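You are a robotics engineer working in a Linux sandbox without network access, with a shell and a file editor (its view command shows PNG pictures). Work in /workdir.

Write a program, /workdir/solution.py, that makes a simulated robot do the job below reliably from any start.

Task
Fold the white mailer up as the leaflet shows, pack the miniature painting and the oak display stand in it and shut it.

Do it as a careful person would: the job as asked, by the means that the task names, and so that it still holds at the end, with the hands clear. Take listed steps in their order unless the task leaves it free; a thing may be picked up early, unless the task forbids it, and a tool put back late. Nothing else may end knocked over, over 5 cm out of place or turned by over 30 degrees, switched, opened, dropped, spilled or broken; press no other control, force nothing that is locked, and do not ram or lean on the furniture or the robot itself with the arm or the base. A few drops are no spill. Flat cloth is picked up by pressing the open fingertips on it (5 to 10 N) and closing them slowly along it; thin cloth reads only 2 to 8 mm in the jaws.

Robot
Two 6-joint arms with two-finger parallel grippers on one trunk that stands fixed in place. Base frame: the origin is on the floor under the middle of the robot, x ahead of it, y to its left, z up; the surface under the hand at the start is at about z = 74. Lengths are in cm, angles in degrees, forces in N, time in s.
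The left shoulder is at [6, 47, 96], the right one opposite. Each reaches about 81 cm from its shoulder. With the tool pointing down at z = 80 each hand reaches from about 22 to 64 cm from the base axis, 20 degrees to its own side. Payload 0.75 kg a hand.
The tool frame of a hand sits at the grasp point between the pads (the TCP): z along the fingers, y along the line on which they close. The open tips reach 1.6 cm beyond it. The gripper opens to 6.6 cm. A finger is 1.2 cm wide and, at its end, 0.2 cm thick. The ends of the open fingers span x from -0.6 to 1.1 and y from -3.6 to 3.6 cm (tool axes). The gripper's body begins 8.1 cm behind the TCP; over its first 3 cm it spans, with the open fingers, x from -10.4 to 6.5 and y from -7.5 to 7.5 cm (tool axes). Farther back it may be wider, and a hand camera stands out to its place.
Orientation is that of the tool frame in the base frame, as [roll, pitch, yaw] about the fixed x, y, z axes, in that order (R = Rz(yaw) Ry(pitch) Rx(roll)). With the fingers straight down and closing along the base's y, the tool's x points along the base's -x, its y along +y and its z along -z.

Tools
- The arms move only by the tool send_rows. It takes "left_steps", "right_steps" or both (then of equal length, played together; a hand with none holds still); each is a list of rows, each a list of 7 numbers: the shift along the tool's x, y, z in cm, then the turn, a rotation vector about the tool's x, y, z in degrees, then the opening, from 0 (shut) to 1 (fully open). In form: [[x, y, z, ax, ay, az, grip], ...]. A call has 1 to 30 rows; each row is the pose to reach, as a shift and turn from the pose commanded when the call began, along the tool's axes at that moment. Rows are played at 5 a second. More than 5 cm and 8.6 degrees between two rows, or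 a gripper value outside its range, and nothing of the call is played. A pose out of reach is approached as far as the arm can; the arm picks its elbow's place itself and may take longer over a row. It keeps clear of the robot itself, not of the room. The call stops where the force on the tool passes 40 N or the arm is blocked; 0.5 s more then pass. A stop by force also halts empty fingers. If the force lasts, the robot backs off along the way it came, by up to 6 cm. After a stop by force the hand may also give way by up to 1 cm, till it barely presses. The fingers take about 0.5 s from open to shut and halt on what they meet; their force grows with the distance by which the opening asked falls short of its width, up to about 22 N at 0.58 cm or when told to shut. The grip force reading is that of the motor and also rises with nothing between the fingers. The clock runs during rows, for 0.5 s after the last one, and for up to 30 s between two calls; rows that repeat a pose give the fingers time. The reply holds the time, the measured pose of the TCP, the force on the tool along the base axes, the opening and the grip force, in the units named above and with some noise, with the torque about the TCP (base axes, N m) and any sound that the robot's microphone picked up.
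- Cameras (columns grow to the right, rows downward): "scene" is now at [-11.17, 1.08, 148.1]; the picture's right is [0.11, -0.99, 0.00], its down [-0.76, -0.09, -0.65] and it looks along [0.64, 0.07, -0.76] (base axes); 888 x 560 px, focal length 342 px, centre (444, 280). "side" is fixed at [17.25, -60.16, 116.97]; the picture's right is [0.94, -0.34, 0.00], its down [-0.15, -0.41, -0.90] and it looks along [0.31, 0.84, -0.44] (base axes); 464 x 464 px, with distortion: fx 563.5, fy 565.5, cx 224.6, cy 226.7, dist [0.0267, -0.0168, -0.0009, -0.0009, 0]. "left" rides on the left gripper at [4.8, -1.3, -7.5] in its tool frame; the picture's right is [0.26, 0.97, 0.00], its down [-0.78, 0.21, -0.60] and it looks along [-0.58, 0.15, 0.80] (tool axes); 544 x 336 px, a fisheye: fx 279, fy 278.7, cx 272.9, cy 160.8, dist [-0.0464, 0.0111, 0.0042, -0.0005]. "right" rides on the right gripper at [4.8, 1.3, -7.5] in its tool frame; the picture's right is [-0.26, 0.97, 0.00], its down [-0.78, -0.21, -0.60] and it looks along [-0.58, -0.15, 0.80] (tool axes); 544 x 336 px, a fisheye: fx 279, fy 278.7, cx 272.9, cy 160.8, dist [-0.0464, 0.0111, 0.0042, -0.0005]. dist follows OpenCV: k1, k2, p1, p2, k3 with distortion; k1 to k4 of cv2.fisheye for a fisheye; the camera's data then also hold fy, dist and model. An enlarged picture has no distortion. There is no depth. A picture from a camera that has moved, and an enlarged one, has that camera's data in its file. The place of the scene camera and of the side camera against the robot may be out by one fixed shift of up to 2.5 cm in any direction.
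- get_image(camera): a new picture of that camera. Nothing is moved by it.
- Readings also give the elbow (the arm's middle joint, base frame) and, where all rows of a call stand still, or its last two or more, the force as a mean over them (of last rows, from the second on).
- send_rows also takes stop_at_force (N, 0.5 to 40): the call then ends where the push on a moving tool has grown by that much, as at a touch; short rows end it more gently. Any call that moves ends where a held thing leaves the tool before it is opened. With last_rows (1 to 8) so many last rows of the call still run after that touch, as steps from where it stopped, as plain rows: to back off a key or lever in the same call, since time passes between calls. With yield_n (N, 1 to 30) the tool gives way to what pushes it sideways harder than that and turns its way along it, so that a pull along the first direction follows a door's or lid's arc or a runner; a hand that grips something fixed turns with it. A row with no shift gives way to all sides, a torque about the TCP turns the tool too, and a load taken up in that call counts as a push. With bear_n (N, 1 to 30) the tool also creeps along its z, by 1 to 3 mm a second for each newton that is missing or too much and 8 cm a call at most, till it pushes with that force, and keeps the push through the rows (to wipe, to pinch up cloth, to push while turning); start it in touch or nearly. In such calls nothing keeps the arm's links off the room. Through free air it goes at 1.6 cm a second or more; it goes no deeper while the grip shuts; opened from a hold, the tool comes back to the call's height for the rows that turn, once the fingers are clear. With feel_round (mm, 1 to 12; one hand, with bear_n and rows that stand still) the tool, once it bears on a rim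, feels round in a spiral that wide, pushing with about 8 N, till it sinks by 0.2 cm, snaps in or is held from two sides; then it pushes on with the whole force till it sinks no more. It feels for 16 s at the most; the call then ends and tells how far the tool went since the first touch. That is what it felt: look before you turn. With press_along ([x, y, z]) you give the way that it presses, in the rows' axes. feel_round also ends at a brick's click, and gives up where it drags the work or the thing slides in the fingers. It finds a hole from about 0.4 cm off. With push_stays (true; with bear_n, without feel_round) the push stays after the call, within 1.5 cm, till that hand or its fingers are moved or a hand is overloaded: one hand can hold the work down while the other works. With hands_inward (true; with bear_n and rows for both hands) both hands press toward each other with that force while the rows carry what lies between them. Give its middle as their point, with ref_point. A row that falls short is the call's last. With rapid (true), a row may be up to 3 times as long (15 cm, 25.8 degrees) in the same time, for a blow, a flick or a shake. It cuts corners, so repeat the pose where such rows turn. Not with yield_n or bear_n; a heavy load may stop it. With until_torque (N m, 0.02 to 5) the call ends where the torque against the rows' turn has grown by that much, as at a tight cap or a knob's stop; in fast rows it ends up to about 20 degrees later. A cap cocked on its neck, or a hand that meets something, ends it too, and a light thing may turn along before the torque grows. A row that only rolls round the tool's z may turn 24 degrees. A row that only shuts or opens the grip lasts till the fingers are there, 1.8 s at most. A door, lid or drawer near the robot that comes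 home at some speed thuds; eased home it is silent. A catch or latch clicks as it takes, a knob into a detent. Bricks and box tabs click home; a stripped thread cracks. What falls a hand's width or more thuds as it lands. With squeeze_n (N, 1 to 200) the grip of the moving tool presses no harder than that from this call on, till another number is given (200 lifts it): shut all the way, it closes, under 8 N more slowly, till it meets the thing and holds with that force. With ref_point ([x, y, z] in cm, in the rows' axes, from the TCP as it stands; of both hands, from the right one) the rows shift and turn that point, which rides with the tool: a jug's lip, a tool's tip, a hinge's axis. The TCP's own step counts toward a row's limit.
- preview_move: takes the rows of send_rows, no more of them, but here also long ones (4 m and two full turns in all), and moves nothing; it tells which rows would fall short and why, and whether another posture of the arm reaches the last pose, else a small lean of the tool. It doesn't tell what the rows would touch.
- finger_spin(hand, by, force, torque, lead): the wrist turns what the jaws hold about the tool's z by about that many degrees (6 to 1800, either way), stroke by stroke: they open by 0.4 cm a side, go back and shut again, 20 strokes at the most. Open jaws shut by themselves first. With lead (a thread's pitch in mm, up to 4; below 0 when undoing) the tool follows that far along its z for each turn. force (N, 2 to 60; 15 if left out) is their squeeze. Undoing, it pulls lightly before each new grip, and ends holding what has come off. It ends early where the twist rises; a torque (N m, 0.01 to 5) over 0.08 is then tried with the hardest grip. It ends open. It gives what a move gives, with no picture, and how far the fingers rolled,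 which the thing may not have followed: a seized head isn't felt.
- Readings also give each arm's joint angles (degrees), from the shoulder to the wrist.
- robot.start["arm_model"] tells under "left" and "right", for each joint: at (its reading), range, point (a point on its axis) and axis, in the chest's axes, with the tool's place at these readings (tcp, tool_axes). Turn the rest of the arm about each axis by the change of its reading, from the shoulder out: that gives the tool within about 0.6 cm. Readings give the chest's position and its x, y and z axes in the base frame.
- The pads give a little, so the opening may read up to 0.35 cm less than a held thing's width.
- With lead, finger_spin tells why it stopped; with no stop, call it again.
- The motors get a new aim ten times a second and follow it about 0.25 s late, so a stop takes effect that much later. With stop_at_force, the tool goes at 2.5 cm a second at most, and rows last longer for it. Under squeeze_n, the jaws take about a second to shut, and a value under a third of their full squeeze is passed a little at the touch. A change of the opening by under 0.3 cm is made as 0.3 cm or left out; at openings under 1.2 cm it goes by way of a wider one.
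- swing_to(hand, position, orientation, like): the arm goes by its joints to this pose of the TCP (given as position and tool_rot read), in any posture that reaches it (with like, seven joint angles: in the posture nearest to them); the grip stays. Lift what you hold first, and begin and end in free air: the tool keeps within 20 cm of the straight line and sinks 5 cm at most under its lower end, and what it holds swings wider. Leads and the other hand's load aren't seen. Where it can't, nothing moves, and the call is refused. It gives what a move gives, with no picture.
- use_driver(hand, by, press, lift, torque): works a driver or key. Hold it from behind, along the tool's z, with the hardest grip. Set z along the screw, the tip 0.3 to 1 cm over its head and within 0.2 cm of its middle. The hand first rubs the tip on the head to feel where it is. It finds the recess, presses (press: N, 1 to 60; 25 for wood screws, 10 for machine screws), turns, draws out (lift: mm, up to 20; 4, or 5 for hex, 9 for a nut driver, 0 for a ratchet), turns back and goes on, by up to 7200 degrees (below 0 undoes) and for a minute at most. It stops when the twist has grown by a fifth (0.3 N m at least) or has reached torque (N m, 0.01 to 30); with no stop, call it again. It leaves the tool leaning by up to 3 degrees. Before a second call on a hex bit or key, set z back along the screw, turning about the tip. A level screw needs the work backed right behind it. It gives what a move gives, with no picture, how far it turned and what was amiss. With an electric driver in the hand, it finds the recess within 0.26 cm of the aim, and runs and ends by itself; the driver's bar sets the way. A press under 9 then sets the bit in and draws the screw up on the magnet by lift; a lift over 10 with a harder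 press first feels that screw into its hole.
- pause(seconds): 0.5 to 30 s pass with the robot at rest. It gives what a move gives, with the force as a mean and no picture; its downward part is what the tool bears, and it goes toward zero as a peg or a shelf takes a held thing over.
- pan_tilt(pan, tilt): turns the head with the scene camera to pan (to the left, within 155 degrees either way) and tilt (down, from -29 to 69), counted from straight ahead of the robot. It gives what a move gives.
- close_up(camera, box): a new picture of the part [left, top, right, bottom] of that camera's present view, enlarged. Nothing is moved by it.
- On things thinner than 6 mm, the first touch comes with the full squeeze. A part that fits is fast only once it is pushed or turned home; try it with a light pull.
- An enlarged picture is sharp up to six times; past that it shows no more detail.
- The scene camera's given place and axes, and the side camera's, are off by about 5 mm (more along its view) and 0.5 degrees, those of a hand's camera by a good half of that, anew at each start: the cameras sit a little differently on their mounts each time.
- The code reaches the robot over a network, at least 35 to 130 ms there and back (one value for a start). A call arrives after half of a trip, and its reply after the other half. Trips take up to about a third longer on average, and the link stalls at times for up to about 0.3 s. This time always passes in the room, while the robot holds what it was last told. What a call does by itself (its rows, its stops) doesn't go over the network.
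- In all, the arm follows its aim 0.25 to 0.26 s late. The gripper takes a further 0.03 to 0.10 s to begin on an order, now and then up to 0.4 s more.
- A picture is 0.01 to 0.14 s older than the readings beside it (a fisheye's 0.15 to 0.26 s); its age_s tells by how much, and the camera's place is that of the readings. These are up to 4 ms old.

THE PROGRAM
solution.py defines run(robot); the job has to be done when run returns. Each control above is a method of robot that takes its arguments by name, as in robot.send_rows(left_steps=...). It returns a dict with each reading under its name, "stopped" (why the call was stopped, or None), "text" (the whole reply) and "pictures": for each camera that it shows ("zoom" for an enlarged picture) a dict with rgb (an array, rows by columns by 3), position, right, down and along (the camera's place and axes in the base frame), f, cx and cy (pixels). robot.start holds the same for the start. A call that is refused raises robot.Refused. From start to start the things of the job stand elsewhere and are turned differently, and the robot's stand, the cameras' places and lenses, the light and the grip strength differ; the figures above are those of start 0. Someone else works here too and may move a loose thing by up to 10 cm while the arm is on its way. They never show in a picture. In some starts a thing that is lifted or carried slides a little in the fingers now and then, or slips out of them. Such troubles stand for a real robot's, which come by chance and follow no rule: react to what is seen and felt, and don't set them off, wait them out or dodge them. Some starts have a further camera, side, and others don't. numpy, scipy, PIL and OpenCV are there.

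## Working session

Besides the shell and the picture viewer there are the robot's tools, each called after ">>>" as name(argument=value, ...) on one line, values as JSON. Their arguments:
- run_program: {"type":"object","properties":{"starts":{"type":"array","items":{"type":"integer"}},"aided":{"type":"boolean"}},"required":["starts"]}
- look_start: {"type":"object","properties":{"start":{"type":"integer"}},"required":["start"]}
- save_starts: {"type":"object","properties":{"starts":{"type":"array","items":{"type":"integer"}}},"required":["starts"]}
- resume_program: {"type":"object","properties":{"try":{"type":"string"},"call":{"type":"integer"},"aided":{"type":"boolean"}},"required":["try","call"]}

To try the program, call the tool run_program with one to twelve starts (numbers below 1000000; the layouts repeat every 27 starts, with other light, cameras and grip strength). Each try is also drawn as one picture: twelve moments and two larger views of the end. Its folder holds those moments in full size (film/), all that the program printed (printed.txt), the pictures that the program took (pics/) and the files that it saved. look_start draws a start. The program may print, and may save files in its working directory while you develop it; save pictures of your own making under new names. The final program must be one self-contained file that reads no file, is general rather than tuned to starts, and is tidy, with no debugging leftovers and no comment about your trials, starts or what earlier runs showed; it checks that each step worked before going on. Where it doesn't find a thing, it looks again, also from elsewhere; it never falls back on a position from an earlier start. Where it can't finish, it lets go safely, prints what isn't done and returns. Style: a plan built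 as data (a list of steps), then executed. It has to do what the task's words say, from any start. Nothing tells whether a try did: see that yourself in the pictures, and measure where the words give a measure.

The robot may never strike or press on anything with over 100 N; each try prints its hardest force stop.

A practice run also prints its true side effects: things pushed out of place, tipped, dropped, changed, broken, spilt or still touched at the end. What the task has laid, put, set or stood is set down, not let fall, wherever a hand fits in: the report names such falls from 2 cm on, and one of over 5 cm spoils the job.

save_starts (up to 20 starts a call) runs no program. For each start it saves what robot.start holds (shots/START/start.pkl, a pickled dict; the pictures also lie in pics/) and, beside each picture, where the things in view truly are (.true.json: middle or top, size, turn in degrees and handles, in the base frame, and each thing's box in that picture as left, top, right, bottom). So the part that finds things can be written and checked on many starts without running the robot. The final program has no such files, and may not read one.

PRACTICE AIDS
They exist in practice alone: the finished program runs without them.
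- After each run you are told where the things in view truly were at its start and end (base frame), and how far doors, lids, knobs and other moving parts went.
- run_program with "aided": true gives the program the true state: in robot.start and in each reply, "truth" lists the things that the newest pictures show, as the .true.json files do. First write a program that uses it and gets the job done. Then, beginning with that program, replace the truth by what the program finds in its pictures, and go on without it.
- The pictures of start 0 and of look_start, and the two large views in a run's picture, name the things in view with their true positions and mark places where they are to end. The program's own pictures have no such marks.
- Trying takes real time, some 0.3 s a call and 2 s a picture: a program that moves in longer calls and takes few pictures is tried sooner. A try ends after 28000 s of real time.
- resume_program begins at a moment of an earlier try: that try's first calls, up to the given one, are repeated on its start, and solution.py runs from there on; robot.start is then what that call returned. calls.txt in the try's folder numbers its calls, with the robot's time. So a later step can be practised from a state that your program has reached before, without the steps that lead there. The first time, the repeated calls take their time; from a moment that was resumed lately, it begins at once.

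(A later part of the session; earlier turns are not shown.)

```bash
cd /workdir; ls; wc -l dev/*.py
```

```text
__pycache__
dev
pics
runs
shots
solution.py
start0
tmp
   367 dev/core.py
   251 dev/core_ctx10.py
   134 dev/core_old.py
   114 dev/dbg.py
    71 dev/dbg_ctx10.py
    19 dev/e1.py
    12 dev/e10.py
    11 dev/e11.py
    10 dev/e12.py
    18 dev/e13.py
    34 dev/e2.py
    38 dev/e3.py
    36 dev/e4.py
    51 dev/e5.py
    21 dev/e6.py
    38 dev/e7.py
    37 dev/e8.py
    19 dev/e9.py
   147 dev/eyes.py
   314 dev/fold.py
   200 dev/hands.py
   495 dev/job.py
   495 dev/job_ctx10.py
   373 dev/job_ctx7.py
   376 dev/job_ctx8.py
   115 dev/lib0.py
    78 dev/mock.py
    90 dev/mock_ctx10.py
    68 dev/opt.py
   225 dev/plan.py
    14 dev/q.py
    25 dev/run.py
    16 dev/sheet.py
     4 dev/sub.py
    30 dev/tools.py
   346 dev/vis.py
   200 dev/vis_ctx10.py
  4892 total
```

```bash
cd /workdir; cat dev/core.py
```

```text
"""Folds the white mailer as its leaflet shows, packs the painting and the stand, and shuts the lid.

Card springs back, so each crease is bent past its goal and held there for a while. The mailer is tracked as a model of hinged
panels whose edges are laid on the pictures; the same fits tell the errors of the cameras and of the arms' joints.
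The mailer's frame has its origin on the table under the middle of its floor, X to the right and Y toward the lid.
"""
import re
import warnings
from dataclasses import dataclass, field, replace
from itertools import product
from typing import Callable

import cv2
import numpy as np
from scipy.spatial.transform import Rotation as Rot

warnings.filterwarnings('ignore', message='Gimbal lock')
HANDS = ('left', 'right')
SIDE = {'left': -1, 'right': 1}
OTHER = {'left': 'right', 'right': 'left'}
TABLE = 74.0
X, Y, UP = np.eye(3)
PLACE = ('x', 'y', 'yaw')
CAMERA = ('cam x', 'cam y', 'cam z', 'cam rx', 'cam ry', 'cam rz')


class Failed(Exception):
    """A move or a look that did not work out."""


# ---------------------------------------------------------------- geometry
def sind(a):
    return np.sin(np.radians(a))


def cosd(a):
    return np.cos(np.radians(a))


def unit(v):
    return np.array(v, float)/np.linalg.norm(v)


def rot(axis, deg):
    c, s = cosd(deg), sind(deg)
    return np.array({'x': [[1, 0, 0], [0, c, -s], [0, s, c]], 'y': [[c, 0, s], [0, 1, 0], [-s, 0, c]], 'z': [[c, -s, 0], [s, c, 0], [0, 0, 1]]}[axis])


def rotvec(R):
    return np.degrees(Rot.from_matrix(R).as_rotvec())


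def turn(v):
    return Rot.from_rotvec(np.radians(v)).as_matrix()


def blend(A, B, f):
    return A@turn(f*rotvec(A.T@B))


def frame(z, x):
    """Tool axes with the fingers along z and the tool's x as near to x as can be."""
    z = unit(z)
    x = unit(np.array(x, float)-z*(np.array(x, float)@z))
    return np.column_stack([x, np.cross(z, x), z])


def pose(s, outward, backward, spin):
    """Tool axes, in the mailer's frame, for a hand that leans to side s and to the lid; spin turns the tool's x from that side to the lid."""
    z = unit([-s*np.tan(np.radians(outward)), -np.tan(np.radians(backward)), -1])
    return turn(np.degrees(np.arccos(-z[2]))*unit(np.cross(-UP, z)+1e-9))@frame(-UP, [s*cosd(spin), sind(spin), 0])


# ---------------------------------------------------------------- the arms
SHOULDER = {'left': np.array([6., 47, 96]), 'right': np.array([6., -47, 96])}
UPPER, FORE, HAND, CRANK = 30.594, 30.0, 19.97, 11.31
LOW, HIGH = np.array([-175, -104, 13, -174, -104, -174.]), np.array([175, 69.7, 177, 174, 125, 174.])
LAG = np.array([0.17, 1.0, 0.45, 0.2, 0.27, 0.25])            # degrees that friction holds each joint back
SAG = np.array([0, 0.025, 0.015, 0.09, 0.07, 0])              # degrees per cm of the hand's lever
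STIFF = np.array([250, 300, 780, 100, 400, 30.])              # N cm per degree
TIP = np.array([0.33, 0, 1.62])                               # between the fingers' ends, in the tool frame
OPEN = 6.6
BODY = np.array([*product((-3.2, 3.2), (-7.5, 7.5), (-7.2, -10.2)), *product((-10.4, 6.5), (-2.5, 2.5), (-9.4, -14)),
                 *product((-3, 3), (-3, 3), (-23,))])         # corners of the hand, in the tool frame
FURNITURE = np.array([[(-99, -99, 0), (17, 99, 83.3)], [(-99, -99, 0), (99, -36, 91)], [(-99, 61, 0), (99, 99, 200)],
                      [(63, -10, 0), (99, 32, 100)], [(-99, -99, 0), (99, 99, TABLE)]])     # own plate, counter, wall, leaflet, table


def ik(hand, p, R, near=None):
    """Joint angles for a pose of the TCP, or None."""
    s, w = SIDE[hand], p-HAND*R[:, 2]-SHOULDER[hand]
    d = np.linalg.norm(w)
    if d >= UPPER+FORE:
        return None
    swivel, tilt = np.degrees([np.arctan2(w[1], w[0]), np.arctan2(np.hypot(w[0], w[1]), w[2])])
    a, b = (np.degrees(np.arccos((u*u+d*d-v*v)/(2*u*d))) for u, v in ((UPPER, FORE), (FORE, UPPER)))
    M = (rot('z', swivel)@rot('y', tilt+b)).T@R
    wrist = np.degrees([s*np.arctan2(M[1, 2], M[0, 2]), np.arccos(np.clip(M[2, 2], -1, 1)), s*np.arctan2(M[2, 1], -M[2, 0])])
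    q = np.array([s*swivel, tilt-a-CRANK, a+b+CRANK, *wrist])
    if near is None:
        return q
    return min(((v-near+180) % 360-180+near for v in (q, flip(q))), key=lambda v: np.abs(v-near).sum())


def flip(q):
    """The same pose with the wrist bent the other way."""
    return (q*[1, 1, 1, 1, -1, 1]+[180, 180, 180, 0, 180, 0]) % 360-180


def within(q):
    return q is not None and bool(np.all(q >= LOW) and np.all(q <= HIGH))


def chain(hand, q):
    """The TCP, the tool's axes, and a point and the axis of every joint."""
    s, shoulder = SIDE[hand], SHOULDER[hand]
    base = rot('z', s*q[0])
    fore = base@rot('y', q[1]+q[2])
    rolled = fore@rot('z', s*q[3])
    R = rolled@rot('y', q[4])@rot('z', s*q[5])
    elbow = shoulder+UPPER*(base@rot('y', q[1]+CRANK))[:, 2]
    wrist = elbow+FORE*fore[:, 2]
    return (wrist+HAND*R[:, 2], R, np.array([shoulder, shoulder, elbow, wrist, wrist, wrist]),
            np.array([s*UP, base[:, 1], base[:, 1], s*fore[:, 2], rolled[:, 1], s*R[:, 2]]))


@dataclass
class Aim:
    """Where a hand is to be: at is the end of the finger on the tool's side (-1 or 1; 0 for between the two)."""
    at: np.ndarray
    R: np.ndarray
    gap: float = OPEN
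    side: int = 0
    push: np.ndarray = field(default_factory=lambda: np.zeros(3))     # the force that it is to bear with
    bite: float = 0.                                                  # how much narrower than gap the jaws are told to go

    def tip(self, side=0):
        return self.at+self.R[:, 1]*(side-self.side)*self.gap/2

    def shifted(self, by, **changes):
        return replace(self, at=self.at+by, **changes)

    def eased(self, **changes):
        return replace(self, push=np.zeros(3), **changes)

    def outline(self):
        """Points on the edges of the finger that is meant, or of both."""
        b = np.arange(0, 5.8, 0.15)
        return np.concatenate([np.column_stack([x, s*y, -b])@self.R.T+self.tip(s) for s in ([self.side] if self.side else [-1, 1])
                               for x in (-0.52-0.32*b, 0.52+0.19*b) for y in (0.08*b, 0.1+0.45*b)])

    def toward(self, goal, f):
        at, gap, push, bite = (a+f*(b-a) for a, b in ((self.tip(goal.side), goal.at), (self.gap, goal.gap), (self.push, goal.push), (self.bite, goal.bite)))
        return Aim(at, blend(self.R, goal.R, f), gap, goal.side, push, bite)


class Arm:
    """One arm's readings, and what is known of their errors."""

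    def __init__(self, rig, name):
        self.rig, self.name = rig, name
        self.offset = np.zeros(6)                                     # from the read to the true joint angles
        self.trail = np.array([-LAG, LAG])                            # what a joint trails by, going up and going down
        self.command, self.aim = (*self.read(), self.gap/OPEN), self.now()

    def reading(self, what):
        return np.array(self.rig.last[f'{self.name}_{what}'], float)

    def read(self):
        return self.reading('position'), Rot.from_euler('xyz', self.reading('tool_rot'), degrees=True).as_matrix()

    @property
    def gap(self):
        return float(self.reading('finger_gap'))

    @property
    def squeeze(self):
        return float(self.reading('gripper_force'))

    def joints(self):
        raw = np.delete(self.reading('joint angles'), 2)
        q = ik(self.name, *self.read(), raw)
        return raw if q is None or np.abs(q-raw).max() > 1.5 else q

    def now(self):
        p, R = chain(self.name, self.joints()+self.offset)[:2]
        return Aim(p+R@TIP, R, self.gap)

    def miss(self, aim):
        return aim.at-self.now().tip(aim.side)

    def solve(self, aim, near=None):
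        q = ik(self.name, aim.tip()-aim.R@TIP, aim.R, near)
        return None if q is None else q-self.offset

    def reach(self, aim, near=None):
        q = self.solve(aim, near)
        if not within(q):
            raise Failed(f'the {self.name} hand cannot reach {aim.at.round(1)}')
        return q

    def cramp(self, *aims):
        """0 for an easy path; more the nearer it comes to the end of a joint's range or to the furniture."""
        q, worst = None, 0
        for aim in aims:
            q = self.solve(aim, q)
            if not within(q):
                return np.inf
            body = (aim.tip()+(BODY-TIP)@aim.R.T)[:, None]
            clear = np.maximum(FURNITURE[:, 0]-body, body-FURNITURE[:, 1]).max(2).min(0)
            room = np.array([*np.minimum(q-LOW, HIGH-q)/15, (q[2]-CRANK)/50, q[4]/25, *clear/3.5])
            worst = max(worst, np.sum(np.clip(1-room, 0, None)**2))
        return worst

    def row(self, aim, q, way):
        """The pose and grip to command so that the soft joints, going this way, end up at q."""
        _, R, points, axes = chain(self.name, q)
        weight, load = (np.sum(np.cross(at-points, force)*axes, 1) for at, force in ((points[3]+9*R[:, 2]-R[:, 0], -UP), (aim.at, aim.push)))
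        trail = SAG*weight+self.trail[0]*(1+way)/2+self.trail[1]*(1-way)/2
        return (*chain(self.name, np.clip(q-trail+load/STIFF, LOW, HIGH))[:2], np.clip((aim.gap-aim.bite)/OPEN, 0, 1))

    def rows(self, aims):
        """The rows for some aims, the joint angles at the last, and the way that each joint goes there."""
        q, rows = self.joints(), []
        for aim in aims:
            last, q = q, self.reach(aim, q)
            way = np.clip((q-last)/0.1, -1, 1)
            rows.append(self.row(aim, q, way))
        return rows, q, way


class Rig:
    """Moves the two arms."""

    def __init__(self, robot):
        self.robot, self.last, self.clicks, self.order = robot, robot.start, 0, list(HANDS)
        self.arms = {name: Arm(self, name) for name in HANDS}

    def call(self, control, **arguments):
        try:
            reply = getattr(self.robot, control)(**arguments)
        except self.robot.Refused as refusal:
            raise Failed(f'{control} was refused: {refusal}') from None
        if 'left_position' in reply:
            self.last = reply
            self.clicks += reply['text'].count('click')
        return reply

    def wait(self, seconds):
        end = self.last['time']+seconds
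        while self.call('pause', seconds=max(end-self.last['time'], 0.5))['stopped'] and self.last['time'] < end:
            self.anchor()

    def swing_joints(self, arm, p, R, like):
        self.call('swing_to', hand=arm.name, position=p.tolist(), orientation=Rot.from_matrix(R).as_euler('xyz', degrees=True).tolist(),
                  like=np.insert(like, 2, 0).tolist())
        arm.command = p, R, arm.command[2]

    def swing(self, hand, aim, flipped=False):
        """Goes to an aim joint by joint; flipped bends the wrist the other way."""
        arm = self.arms[hand]
        q = arm.reach(aim)
        if flipped:
            q = arm.reach(aim, flip(q))
        self.swing_joints(arm, *arm.row(aim, q, 0)[:2], q)
        arm.aim = arm.aim.eased(at=aim.tip(), R=aim.R, side=0)
        if self.last['stopped']:
            self.halt(self.last['stopped'])

    def anchor(self):
        """A stop, or a high force, puts the measured pose in place of the commanded one: this commands it anew."""
        for arm in self.arms.values():
            try:
                self.swing_joints(arm, *arm.command[:2], arm.joints())
            except Failed:
                arm.command = (*arm.read(), arm.command[2])

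    def halt(self, why):
        for arm in self.arms.values():
            arm.aim = replace(arm.now(), bite=arm.aim.bite)
            arm.command = arm.row(arm.aim, arm.joints(), 0)
        self.anchor()
        raise Failed(why)

    def send(self, rows, **options):
        """Plays each arm's rows, with further ones between any that lie too far apart."""
        done = {arm: [arm.command] for arm in rows}
        while next(iter(rows.values())):
            if any(np.linalg.norm(r[0][0]-done[arm][-1][0]) > 4.8 or np.linalg.norm(rotvec(done[arm][-1][1].T@r[0][1])) > 8.3
                   for arm, r in rows.items()):
                for arm, r in rows.items():
                    p, R, _ = done[arm][-1]
                    r.insert(0, ((p+r[0][0])/2, blend(R, r[0][1], 0.5), r[0][2]))
            else:
                for arm, r in rows.items():
                    done[arm].append(r.pop(0))
        first, end = 1, len(next(iter(done.values())))
        while first < end:
            last, steps = min(first+30, end), {}
            for arm, r in done.items():
                p0, R0, _ = arm.command
                steps[arm.name+'_steps'] = [[*((p-p0)@R0).tolist(), *rotvec(R0.T@R).tolist(), float(grip)] for p, R, grip in r[first:last]]
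            stopped = self.call('send_rows', **steps, **options)['stopped']
            slack = re.search(r'row (\d+).*held thing left', stopped or '')      # card that eases between the fingers counts as such
            if slack:
                last = min(first+int(slack[1]), last)
            elif stopped or 'out of reach' in self.last['text']:
                self.halt(stopped or 'a pose is out of reach')
            for arm, r in done.items():
                arm.command = r[last-1]
            if slack or any(np.linalg.norm(arm.reading('contact_force')) > 38 for arm in self.arms.values()):
                self.anchor()
            first = last

    def move(self, ways, step=2., spin=5., hold=0, free=False, **options):
        """Takes each hand named in ways through its aims, in step with the other. A free move also shows how the joints trail."""
        self.order.sort(key=lambda hand: hand in ways)
        ways = {self.arms[hand]: way if isinstance(way, list) else [way] for hand, way in ways.items()}
        aims = {arm: [arm.aim] for arm in ways}
        for i in range(max(map(len, ways.values()))):
            legs = {arm: (aims[arm][-1], way[min(i, len(way)-1)]) for arm, way in ways.items()}
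            n = int(np.ceil(max(max(np.linalg.norm(b.at-a.tip(b.side))/step, np.linalg.norm(rotvec(a.R.T@b.R))/spin,
                                    np.linalg.norm(b.push-a.push)/10, abs(b.side*(b.gap-a.gap))/0.6, 0.1) for a, b in legs.values())))
            for arm, (a, b) in legs.items():
                aims[arm] += [a.toward(b, (k+1)/n) for k in range(n)]
        plans, before = {arm: arm.rows(aims[arm][1:]) for arm in ways}, {arm: arm.joints() for arm in ways}
        self.send({arm: rows+rows[-1:]*hold for arm, (rows, _, _) in plans.items()}, **options)
        for arm, (_, q, way) in plans.items():
            arm.aim = aims[arm][-1]
            for j in np.nonzero(free & (np.abs(way) == 1) & (np.abs(arm.joints()-before[arm]) > 0.3))[0]:
                arm.trail[int(way[j] < 0), j] += 0.4*np.clip(arm.joints()[j]-q[j], -0.5, 0.5)

    def travel(self, ways, **options):
        """A move through free air, on which the wrist rolls the way that its range allows."""
        paths = {hand: [] for hand in ways}
        for hand, way in ways.items():
            arm = self.arms[hand]
            start, q = arm.aim, arm.joints()
            for goal in way if isinstance(way, list) else [way]:
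                end = arm.reach(goal)
                paths[hand] += [replace(start.toward(goal, f), R=chain(hand, q+f*(end-q)+arm.offset)[1]) for f in (0.25, 0.5, 0.75)]+[goal]
                start, q = goal, end
        self.move(paths, step=4., spin=7.5, free=True, **options)

    def track(self, hand, aims):
        """Goes from aim to aim, and takes the miss at each into account for the next."""
        miss = np.zeros(3)
        for aim in aims:
            self.move({hand: aim.shifted(miss)}, step=0.6)
            miss += np.clip(0.7*self.arms[hand].miss(aim), -0.3, 0.3)

    def grip(self, hand, aim, squeeze):
        """Closes the jaws, and waits till they stand still."""
        self.move({hand: aim}, squeeze_n=squeeze, hold=3)
        for _ in range(5):
            gap = self.arms[hand].gap
            self.wait(0.5)
            if gap-self.arms[hand].gap < 0.1:
                break

    def firm(self, hand):
        """Pushes on till the hand is where it was aimed."""
        arm = self.arms[hand]
        goal, way = arm.aim, unit(arm.aim.push)
        for _ in range(3):
            if arm.miss(goal)@way > 0.1:
                self.move({hand: arm.aim.shifted(min(arm.miss(goal)@way, 0.6)*way)})
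```

```bash
cd /workdir; cat dev/hands.py; cat dev/eyes.py
```

```text
# ---------------------------------------------------------------- moves that several steps share
HINGE, WALL = 5.65, 5.9
SPRING = 0.015                                                # N cm per degree, for each cm of a crease
CREEP = 15                                                    # seconds till a held crease has given all that it will
LENGTH = {name: np.ptp(CREASES[name], axis=0).max()+1 for name in CREASES}
WINGS = ('left wing', 'right wing')


def rest(angle):
    """Where a crease springs back to after it was held at this angle."""
    return 0.73*(angle-25)


def span(start, end, step=6):
    return np.linspace(start, end, int(abs(end-start)/step)+2)


class Hands(Eyes):
    """Places and tool axes are given here in the mailer's frame."""

    def aim(self, at, R, gap=OPEN, side=0, push=0., bite=0.):
        return Aim(self.origin+self.axes@np.array(at, float), self.axes@R, gap, side, -push*UP, bite)

    def beside(self, aim, *shifts):
        return [aim.shifted(self.axes@np.array(shift, float)) for shift in shifts]

    def against(self, name, angle, spot, R, gap=0., side=0, off=0., force=0., **creases):
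        """The aim that puts a finger on a panel's outer face, with its tip over spot, when the panel is folded to angle."""
        axes, origin = placed({**self.state, name: angle, **creases})[name]
        aim = Aim(origin+axes@[*spot, 0], self.axes@R, gap, side, force*axes[:, 2])
        points = (aim.outline()-origin)@axes
        return aim.shifted(-axes[:, 2]*(np.max(points[over(name, points), 2], initial=0)+THICK/2+off))

    def arc(self, name, keys, start, end, **more):
        """Aims that push a panel from one angle to another. keys has, for some angles, the spot to push on and the tool's axes."""
        aims, (_, crease, out, _) = [], PANELS[name]
        for angle in span(start, end):
            at = np.interp(angle, [key[0] for key in keys], range(len(keys)))
            i = min(int(at), len(keys)-2)
            (_, a, A), (_, b, B) = keys[i:i+2]
            spot = np.array(a)+(at-i)*(np.array(b)-a)
            force = SPRING*LENGTH[name]*np.clip(min(angle-self.angle(name), angle/2), 0, None)/((spot-crease)@out)
            aims.append(self.against(name, angle, spot, blend(A, B, at-i), force=force, **more))
        return aims

    def across(self, name, spot, along, x, gap, out=0., push=0., **creases):
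        """The aim that has a panel between the jaws, which point along a direction in it; out draws them back."""
        axes, origin = placed({**self.state, **creases})[name]
        R = axes@frame([*along, 0], x)
        return Aim(origin+axes@[*spot, 0]-out*R[:, 2], R, gap, 0, -push*UP, 1.5*(gap <= THICK))

    def pinch(self, hand, aim):
        self.grip(hand, aim, 22)
        if not aim.gap-0.35 < self.arms[hand].gap < aim.gap+0.5 or self.arms[hand].gap < 0.12:
            raise Failed(f'the {hand} hand did not get hold of the card')

    def rise(self, *hands, height=14.):
        aims = {hand: self.arms[hand].aim.eased() for hand in hands}
        self.move({hand: [aim, aim.shifted(max(TABLE+height-aim.at[2], 0)*UP)] for hand, aim in aims.items()}, step=3.)

    def away(self, hand):
        return Aim(np.array([36, 2-29*SIDE[hand], TABLE+19]), frame([0, 0.3*SIDE[hand], -1], [-1, -SIDE[hand], 0]))

    def aside(self, *hands):
        ways = {hand: self.away(hand) for hand in hands if np.linalg.norm(self.arms[hand].miss(self.away(hand))) > 3}
        if ways:
            self.travel(ways)

    def stow(self):
        """Clears the scene camera's view of the whole table."""
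        for hand in HANDS:
            self.swing(hand, Aim(np.array([30, -42*SIDE[hand], TABLE+30]), frame(-UP, -X)))

    def withdraw(self, hand):
        """Takes a hand away from wherever it is: it lets go, backs out, rises and leaves to its side."""
        s, now = SIDE[hand], self.arms[hand].now()
        if self.state and now.at[2] < TABLE+25 and np.linalg.norm(now.at-self.away(hand).at) > 3:
            loose = replace(now, gap=min(now.gap+1.5, OPEN)*(now.gap > 0.12))
            self.move({hand: loose}, hold=2)
            out = loose.shifted(-5*now.R[:, 2]+0.5*UP)
            high = out.shifted(max(TABLE+12-out.at[2], 0)*UP)
            clear = self.beside(high, [s*max(21-s*(high.at-self.origin)@self.axes[:, 0], 0), 0, 4])[0]
            for aim in (out, high, clear):
                if self.arms[hand].cramp(aim) < 2:
                    self.move({hand: aim})
        self.swing(hand, self.away(hand))

    def survey(self, creases=()):
        """Measures the mailer. If it isn't where it was left, it is sought with the hands out of view, and then by their cameras."""
        for camera in (None, 'scene', *HANDS):
            if camera == 'scene':
                self.stow()
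            elif camera:
                self.swing(camera, self.away(camera))
            if camera:
                self.search_mailer(camera)
            if self.state and self.measure(creases):
                return
        raise Failed('the mailer cannot be found')

    def land(self, hands, at, height=THICK):
        """Sets fingers down lightly, and learns their height from the touch. at(hand, z, push) gives the aims."""
        self.move({hand: at(hand, height+1, 0) for hand in hands}, free=True)
        self.move({hand: [at(hand, height, 0), at(hand, height, 4)] for hand in hands}, step=0.4)
        for hand in hands:
            self.touched(hand, height)

    def hold(self, hand, spot, R, push=15., gap=0.):
        """Presses the mailer's floor down with the fingertips."""
        def at(_, z, push):
            return self.aim([*spot, z], R, gap, push=push)
        self.travel({hand: at(hand, 9, 0)})
        self.confirm(hand)
        self.land([hand], at)
        self.move({hand: at(hand, THICK, push)})

    def steady(self, hand):
        self.hold(hand, (SIDE[hand]*3.6, -2.2), pose(SIDE[hand], 17, -3, 180), 12)

    def box_grip(self, hand, gap, z=3.6, **more):
        return self.aim([SIDE[hand]*8.97, -2.4, z], pose(SIDE[hand], 0, -20, 90), gap, **more)

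    def hold_box(self, hand):
        """Holds the mailer by a finished side wall."""
        self.travel({hand: self.box_grip(hand, 3.5, 10)})
        self.confirm(hand)
        self.move({hand: self.box_grip(hand, 3.5)}, free=True)
        self.pinch(hand, self.box_grip(hand, 1., bite=1.5))
        self.move({hand: self.box_grip(hand, 1., bite=1.5, push=8)})

    def free_box(self, hand):
        self.move({hand: [self.box_grip(hand, 1., bite=1.5), self.box_grip(hand, 3.5)]}, hold=2)
        self.move({hand: self.box_grip(hand, 3.5, 10)})

    def press_side(self, hand, y):
        """Holds the mailer down by the top of a side wall."""
        s = SIDE[hand]

        def at(x, z, push=0.):
            return self.aim([s*x, y, z], pose(s, 45, 0, -90), 0, push=push)
        self.travel({hand: at(15, 10)})
        self.confirm(hand, {'lid': 3, 'tuck': 8, **dict.fromkeys(WINGS, 5)})
        self.move({hand: [at(11, 7.5), at(9.05, 7)]}, free=True)
        self.move({hand: [at(9.05, 6.3), at(9.05, 6.3, 12)]}, step=0.5)
        if self.arms[hand].now().at[2] < TABLE+5.6:
            raise Failed(f'the {hand} hand slid off the wall')

    def leave(self, hand):
        aim = self.arms[hand].aim.eased()
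        self.move({hand: self.beside(aim, [0, 0, 0], [0, 0, 0.5], [SIDE[hand]*7, 0, 4])})

    def locked(self, side):
        return self.angle(f'{side} outer') > 80

    def place(self, station):
        """Slides the mailer to where both hands can do the next step."""
        goal = dict(zip(PLACE, station))
        for _ in range(3):
            there = all(abs(goal[k]-self.state[k]) < room for k, room in zip(PLACE, (0.9, 2, 5)))
            holders = [side for side in HANDS if self.locked(side)]
            if there or not holders and any(self.angle(f'{side} outer') > 10 for side in HANDS):
                return
            if holders:
                self.shove(holders[-1], goal)
            else:
                self.drag(goal)
            self.aside(*HANDS)
            self.survey()

    def shove(self, hand, goal):
        self.hold_box(hand)
        self.state.update(goal)
        self.move({hand: self.box_grip(hand, 1., bite=1.5, push=3)}, step=0.8, spin=3)
        self.free_box(hand)

    def drag(self, goal):
        """Slides the blank under the shut fingers of both hands."""
        def choose(hand):
            s, standing = SIDE[hand], self.angle('front') > 20
            spots = [(s*13, -2), (s*12.5, 0), (s*12.5, -3), (s*12.5, 3), (s*11.5, 8.5), (s*11.5, -8.5)]
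            spots = spots[:1 if self.angle('back') > 66 else 2 if standing else None]
            leans = [(12, 0)] if standing else product((12, 25), (0, -15, 15))
            ends = [placed(state)['floor'] for state in (self.state, goal)]
            return min(product(spots, [pose(s, *lean, 0) for lean in leans]), key=lambda way: 0.01*abs(way[0][1])+self.arms[hand].cramp(
                *(Aim(p+R@[*way[0], 0], R@way[1]) for R, p in ends)))
        ways = {hand: choose(hand) for hand in HANDS}

        def at(hand, z, push):
            return self.aim([*ways[hand][0], z], ways[hand][1], 0, push=push)
        self.travel({hand: at(hand, 8, 0) for hand in HANDS})
        self.confirm('left')
        self.land(HANDS, at)
        self.move({hand: at(hand, THICK, 7) for hand in HANDS})
        self.state.update(goal)
        self.move({hand: at(hand, THICK, 7) for hand in HANDS}, step=0.8, spin=3)
        self.move({hand: arm.aim.shifted(np.clip(arm.miss(arm.aim), -1.5, 1.5)*[1, 1, 0]) for hand, arm in self.arms.items()}, step=0.5)
        self.move({hand: at(hand, THICK, 0) for hand in HANDS})
        self.rise(*HANDS, height=8)


# ---------------------------------------------------------------- looking
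RANGE = {'front': 96, 'back': 96, 'lid': 94, 'outer': 92, 'top': 100}       # how far a crease can stand folded, if not 120


class Eyes(Rig):
    """Learns the mailer's place and the errors of arms and cameras from every picture and touch, by a Kalman filter.

    Its values are the mailer's x, y and yaw; each arm's six joint offsets and its camera's shift and turn; the scene camera's shift and turn."""
    PARTS = {'left': slice(3, 15), 'right': slice(15, 27), 'scene': slice(27, 33)}
    MIDDLE = np.array([36, 14, TABLE])

    def __init__(self, robot):
        super().__init__(robot)
        self.state, self.scene = {}, None
        self.mounts = {camera: np.zeros(6) for camera in self.PARTS}
        self.doubt = np.diag(np.square([0, 0, 0]+[0.8, 0.8, 0.8, 2.5, 0.8, 3, 0.08, 0.08, 0.1, 0.35, 0.35, 0.35]*2+[1.3, 1.3, 2, 0.6, 0.6, 0.6]))
        self.random = np.random.default_rng(0)

    @property
    def axes(self):
        return rot('z', self.state['yaw'])

    @property
    def origin(self):
        return np.array([self.state['x'], self.state['y'], TABLE])

    def angle(self, crease):
        return self.state.get(crease, 0.)

    def disturbed(self, moved, turned):
        self.doubt += np.diag(np.square([moved, moved, turned]+([0.03]*6+[0]*6)*2+[0]*6))

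    def learn(self, slope, miss, noise):
        gain = self.doubt@slope.T@np.linalg.inv(slope@self.doubt@slope.T+noise)
        change = gain@miss
        self.doubt = self.doubt-gain@slope@self.doubt
        self.state.update({k: self.state[k]+c for k, c in zip(PLACE, change)})
        for camera, part in self.PARTS.items():
            self.mounts[camera] += change[part][-6:]
        for hand, arm in self.arms.items():
            arm.offset = arm.offset+change[self.PARTS[hand]][:6]

    def touched(self, hand, height):
        """The finger that the hand is aimed by rests on something this high above the table."""
        arm = self.arms[hand]
        now = arm.now()
        finger = replace(now, at=now.tip(arm.aim.side), side=arm.aim.side)
        _, _, points, axes = chain(hand, arm.joints()+arm.offset)
        slope = np.zeros((1, len(self.doubt)))
        slope[0, self.PARTS[hand]][:6] = np.radians(np.cross(axes, finger.at-points))[:, 2]
        self.learn(slope, np.clip([TABLE+height-finger.outline()[:, 2].min()], -0.6, 0.6), 0.07**2)

    def picture(self, camera, at=None, half=33):
        """A hand's picture, taken at rest; or the scene camera's, enlarged about a point."""
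        if camera != 'scene':
            self.wait(0.5)
            return self.call('get_image', camera=camera)['pictures'][camera]
        at = self.origin+self.axes@[0, 5, 3] if at is None else at
        (u, v), wide = View(self.scene).pixels(at), half*self.scene['f']/np.linalg.norm(at-self.scene['position'])
        rows, columns = np.shape(self.scene['rgb'])[:2]
        box = np.clip([u-wide, v-0.63*wide, u+wide, v+0.63*wide], 0, [columns, rows]*2)
        return self.call('close_up', camera='scene', box=[int(k) for k in box])['pictures']['zoom']

    def view(self, camera, picture):
        """The picture as from the camera's true place, and how that place, against the mailer, depends on the filter's values."""
        slope, mount = np.zeros((6, len(self.doubt))), self.mounts[camera]
        if camera == 'scene':
            view = View(picture, self.MIDDLE, mount[:3], turn(mount[3:]))
            slope[:, self.PARTS[camera]] = np.eye(6)
        else:
            arm = self.arms[camera]
            (p0, R0), (p, R, points, axes) = arm.read(), chain(camera, arm.joints()+arm.offset)
            view = View(picture, p0+R0@TIP, p-p0+(R-R0)@TIP+R@mount[:3], R@turn(mount[3:])@R0.T)
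            slope[:, self.PARTS[camera]] = np.block([[np.radians(np.cross(axes, view.pivot-points)).T, R, 0*R], [axes.T, 0*R, R]])
        if self.state:
            slope[0, 0] = slope[1, 1] = slope[5, 2] = -1
            slope[:3, 2] = np.radians(np.cross(view.pivot-self.origin, UP))
        return view, slope

    def find_mount(self, hand):
        """Measures where the hand's camera sits, by the fingers in its picture."""
        view, arm = View(self.picture(hand)), self.arms[hand]
        p, R = arm.read()
        found = fit_fingers(view, p, R, arm.gap)
        if found.hits > 25:
            self.mounts[hand][:3] = [found.state[k] for k in CAMERA[:3]]@R
        else:
            self.doubt[self.PARTS[hand], self.PARTS[hand]][6:9, 6:9] = 0.3**2*np.eye(3)

    def look(self, camera, creases={}, picture=None):
        """Lays the mailer on a picture, and tells if it was there. creases names the angles to be measured, and how far each may be off."""
        view, slope = self.view(camera, picture or self.picture(camera))
        noise = np.diag(np.square([0.02]*3+[0.03]*3 if camera == 'scene' else [0.07]*3+[0.18]*3))
        expected = slope@self.doubt@slope.T+noise
        spread = np.minimum(2*np.sqrt(np.diag(expected)), [1.5]*3+[4]*3)
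        shape, fits = mailer_shape(view, self.state), []
        for guess in [np.zeros(6), *self.random.multivariate_normal(np.zeros(6), expected, 20 if spread[3:5].max() > 2 else 2)]:
            reaches = (2, 1.4)*bool(spread[3:5].max() > 2)+(1., 0.5, 0.25, 0.12)
            fits.append(shape.snap({**self.state, **dict(zip(CAMERA, guess))}, {**dict(zip(CAMERA, spread)), **creases}, reaches))
            if fits[-1].share > 0.55:
                break
        found = max(fits, key=lambda f: f.hits)
        if found.hits < 35 or found.share < 0.22:
            return False
        error = np.array([found.state.pop(k) for k in CAMERA])
        self.state = found.state
        self.learn(slope, error, noise*max(1, 110/found.hits)**2+found.doubt[:6, :6])
        return True

    def confirm(self, hand, creases={}):
        """A last look before a hand touches the mailer."""
        self.disturbed(0.3, 1)
        if not (self.look(hand, creases) or self.look('scene', creases)):
            raise Failed('the mailer is not where it was')

    def measure(self, creases):
        """Finds the mailer near where it was left, with these creases at any angle."""
        picture = self.picture('scene')
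        view, state = self.view('scene', picture)[0], self.state
        still = [n for n in PANELS if not any(n in family(crease) for crease in creases)]
        state = mailer_shape(view, state, still if len(still) > 4 else PANELS).snap(state, dict(x=1., y=1., yaw=4.), (2, 1.4, 1, 0.5, 0.3)).state
        for name in creases:
            state[name] = sweep(view, state, name, np.arange(-4, RANGE.get(name.split()[-1], 120), 1.5))
        before, self.state = self.state, state
        self.disturbed(1, 4)
        loose = {name: 3 for name in ('front', 'back', 'lid') if state.get('front' if name == 'front' else 'back', 0) > 10}
        if self.look('scene', {**loose, **dict.fromkeys(creases, 5)}, picture):
            return True
        self.state = before
        return False

    def search_mailer(self, camera):
        view = self.view(camera, self.picture(camera, self.MIDDLE+[4, 0, 0], 58))[0]
        image = card_pixels(view)
        state, _ = search(view, image, mailer_faces, {**self.state, 'x': self.MIDDLE[0], 'y': self.MIDDLE[1]}, 25, np.arange(-180, 180, 5.), 0.5)
        self.state, _ = search(view, image, mailer_faces, state, 4, state['yaw']+np.arange(-6, 7, 2))
        self.disturbed(3, 8)

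    def spot(self, thing, camera, near=None):
        """Where a thing lies, or None. It is sought on the whole table, or near a state."""
        view = self.view(camera, self.picture(camera, self.MIDDLE+[4, 0, 0], 58))[0]
        state, score = search(view, thing.pixels(view), thing.faces, near or dict(x=42, y=16), 12 if near else 46, np.arange(0, 180, 10.))
        if score > 0.4:
            state, _ = search(view, thing.pixels(view), thing.faces, state, 3, state['yaw']+np.arange(-9, 10, 3), 0.15)
            return thing.shape(view).snap(state, dict(x=0.5, y=0.5, yaw=4), (0.8, 0.4, 0.25, 0.15)).state
```

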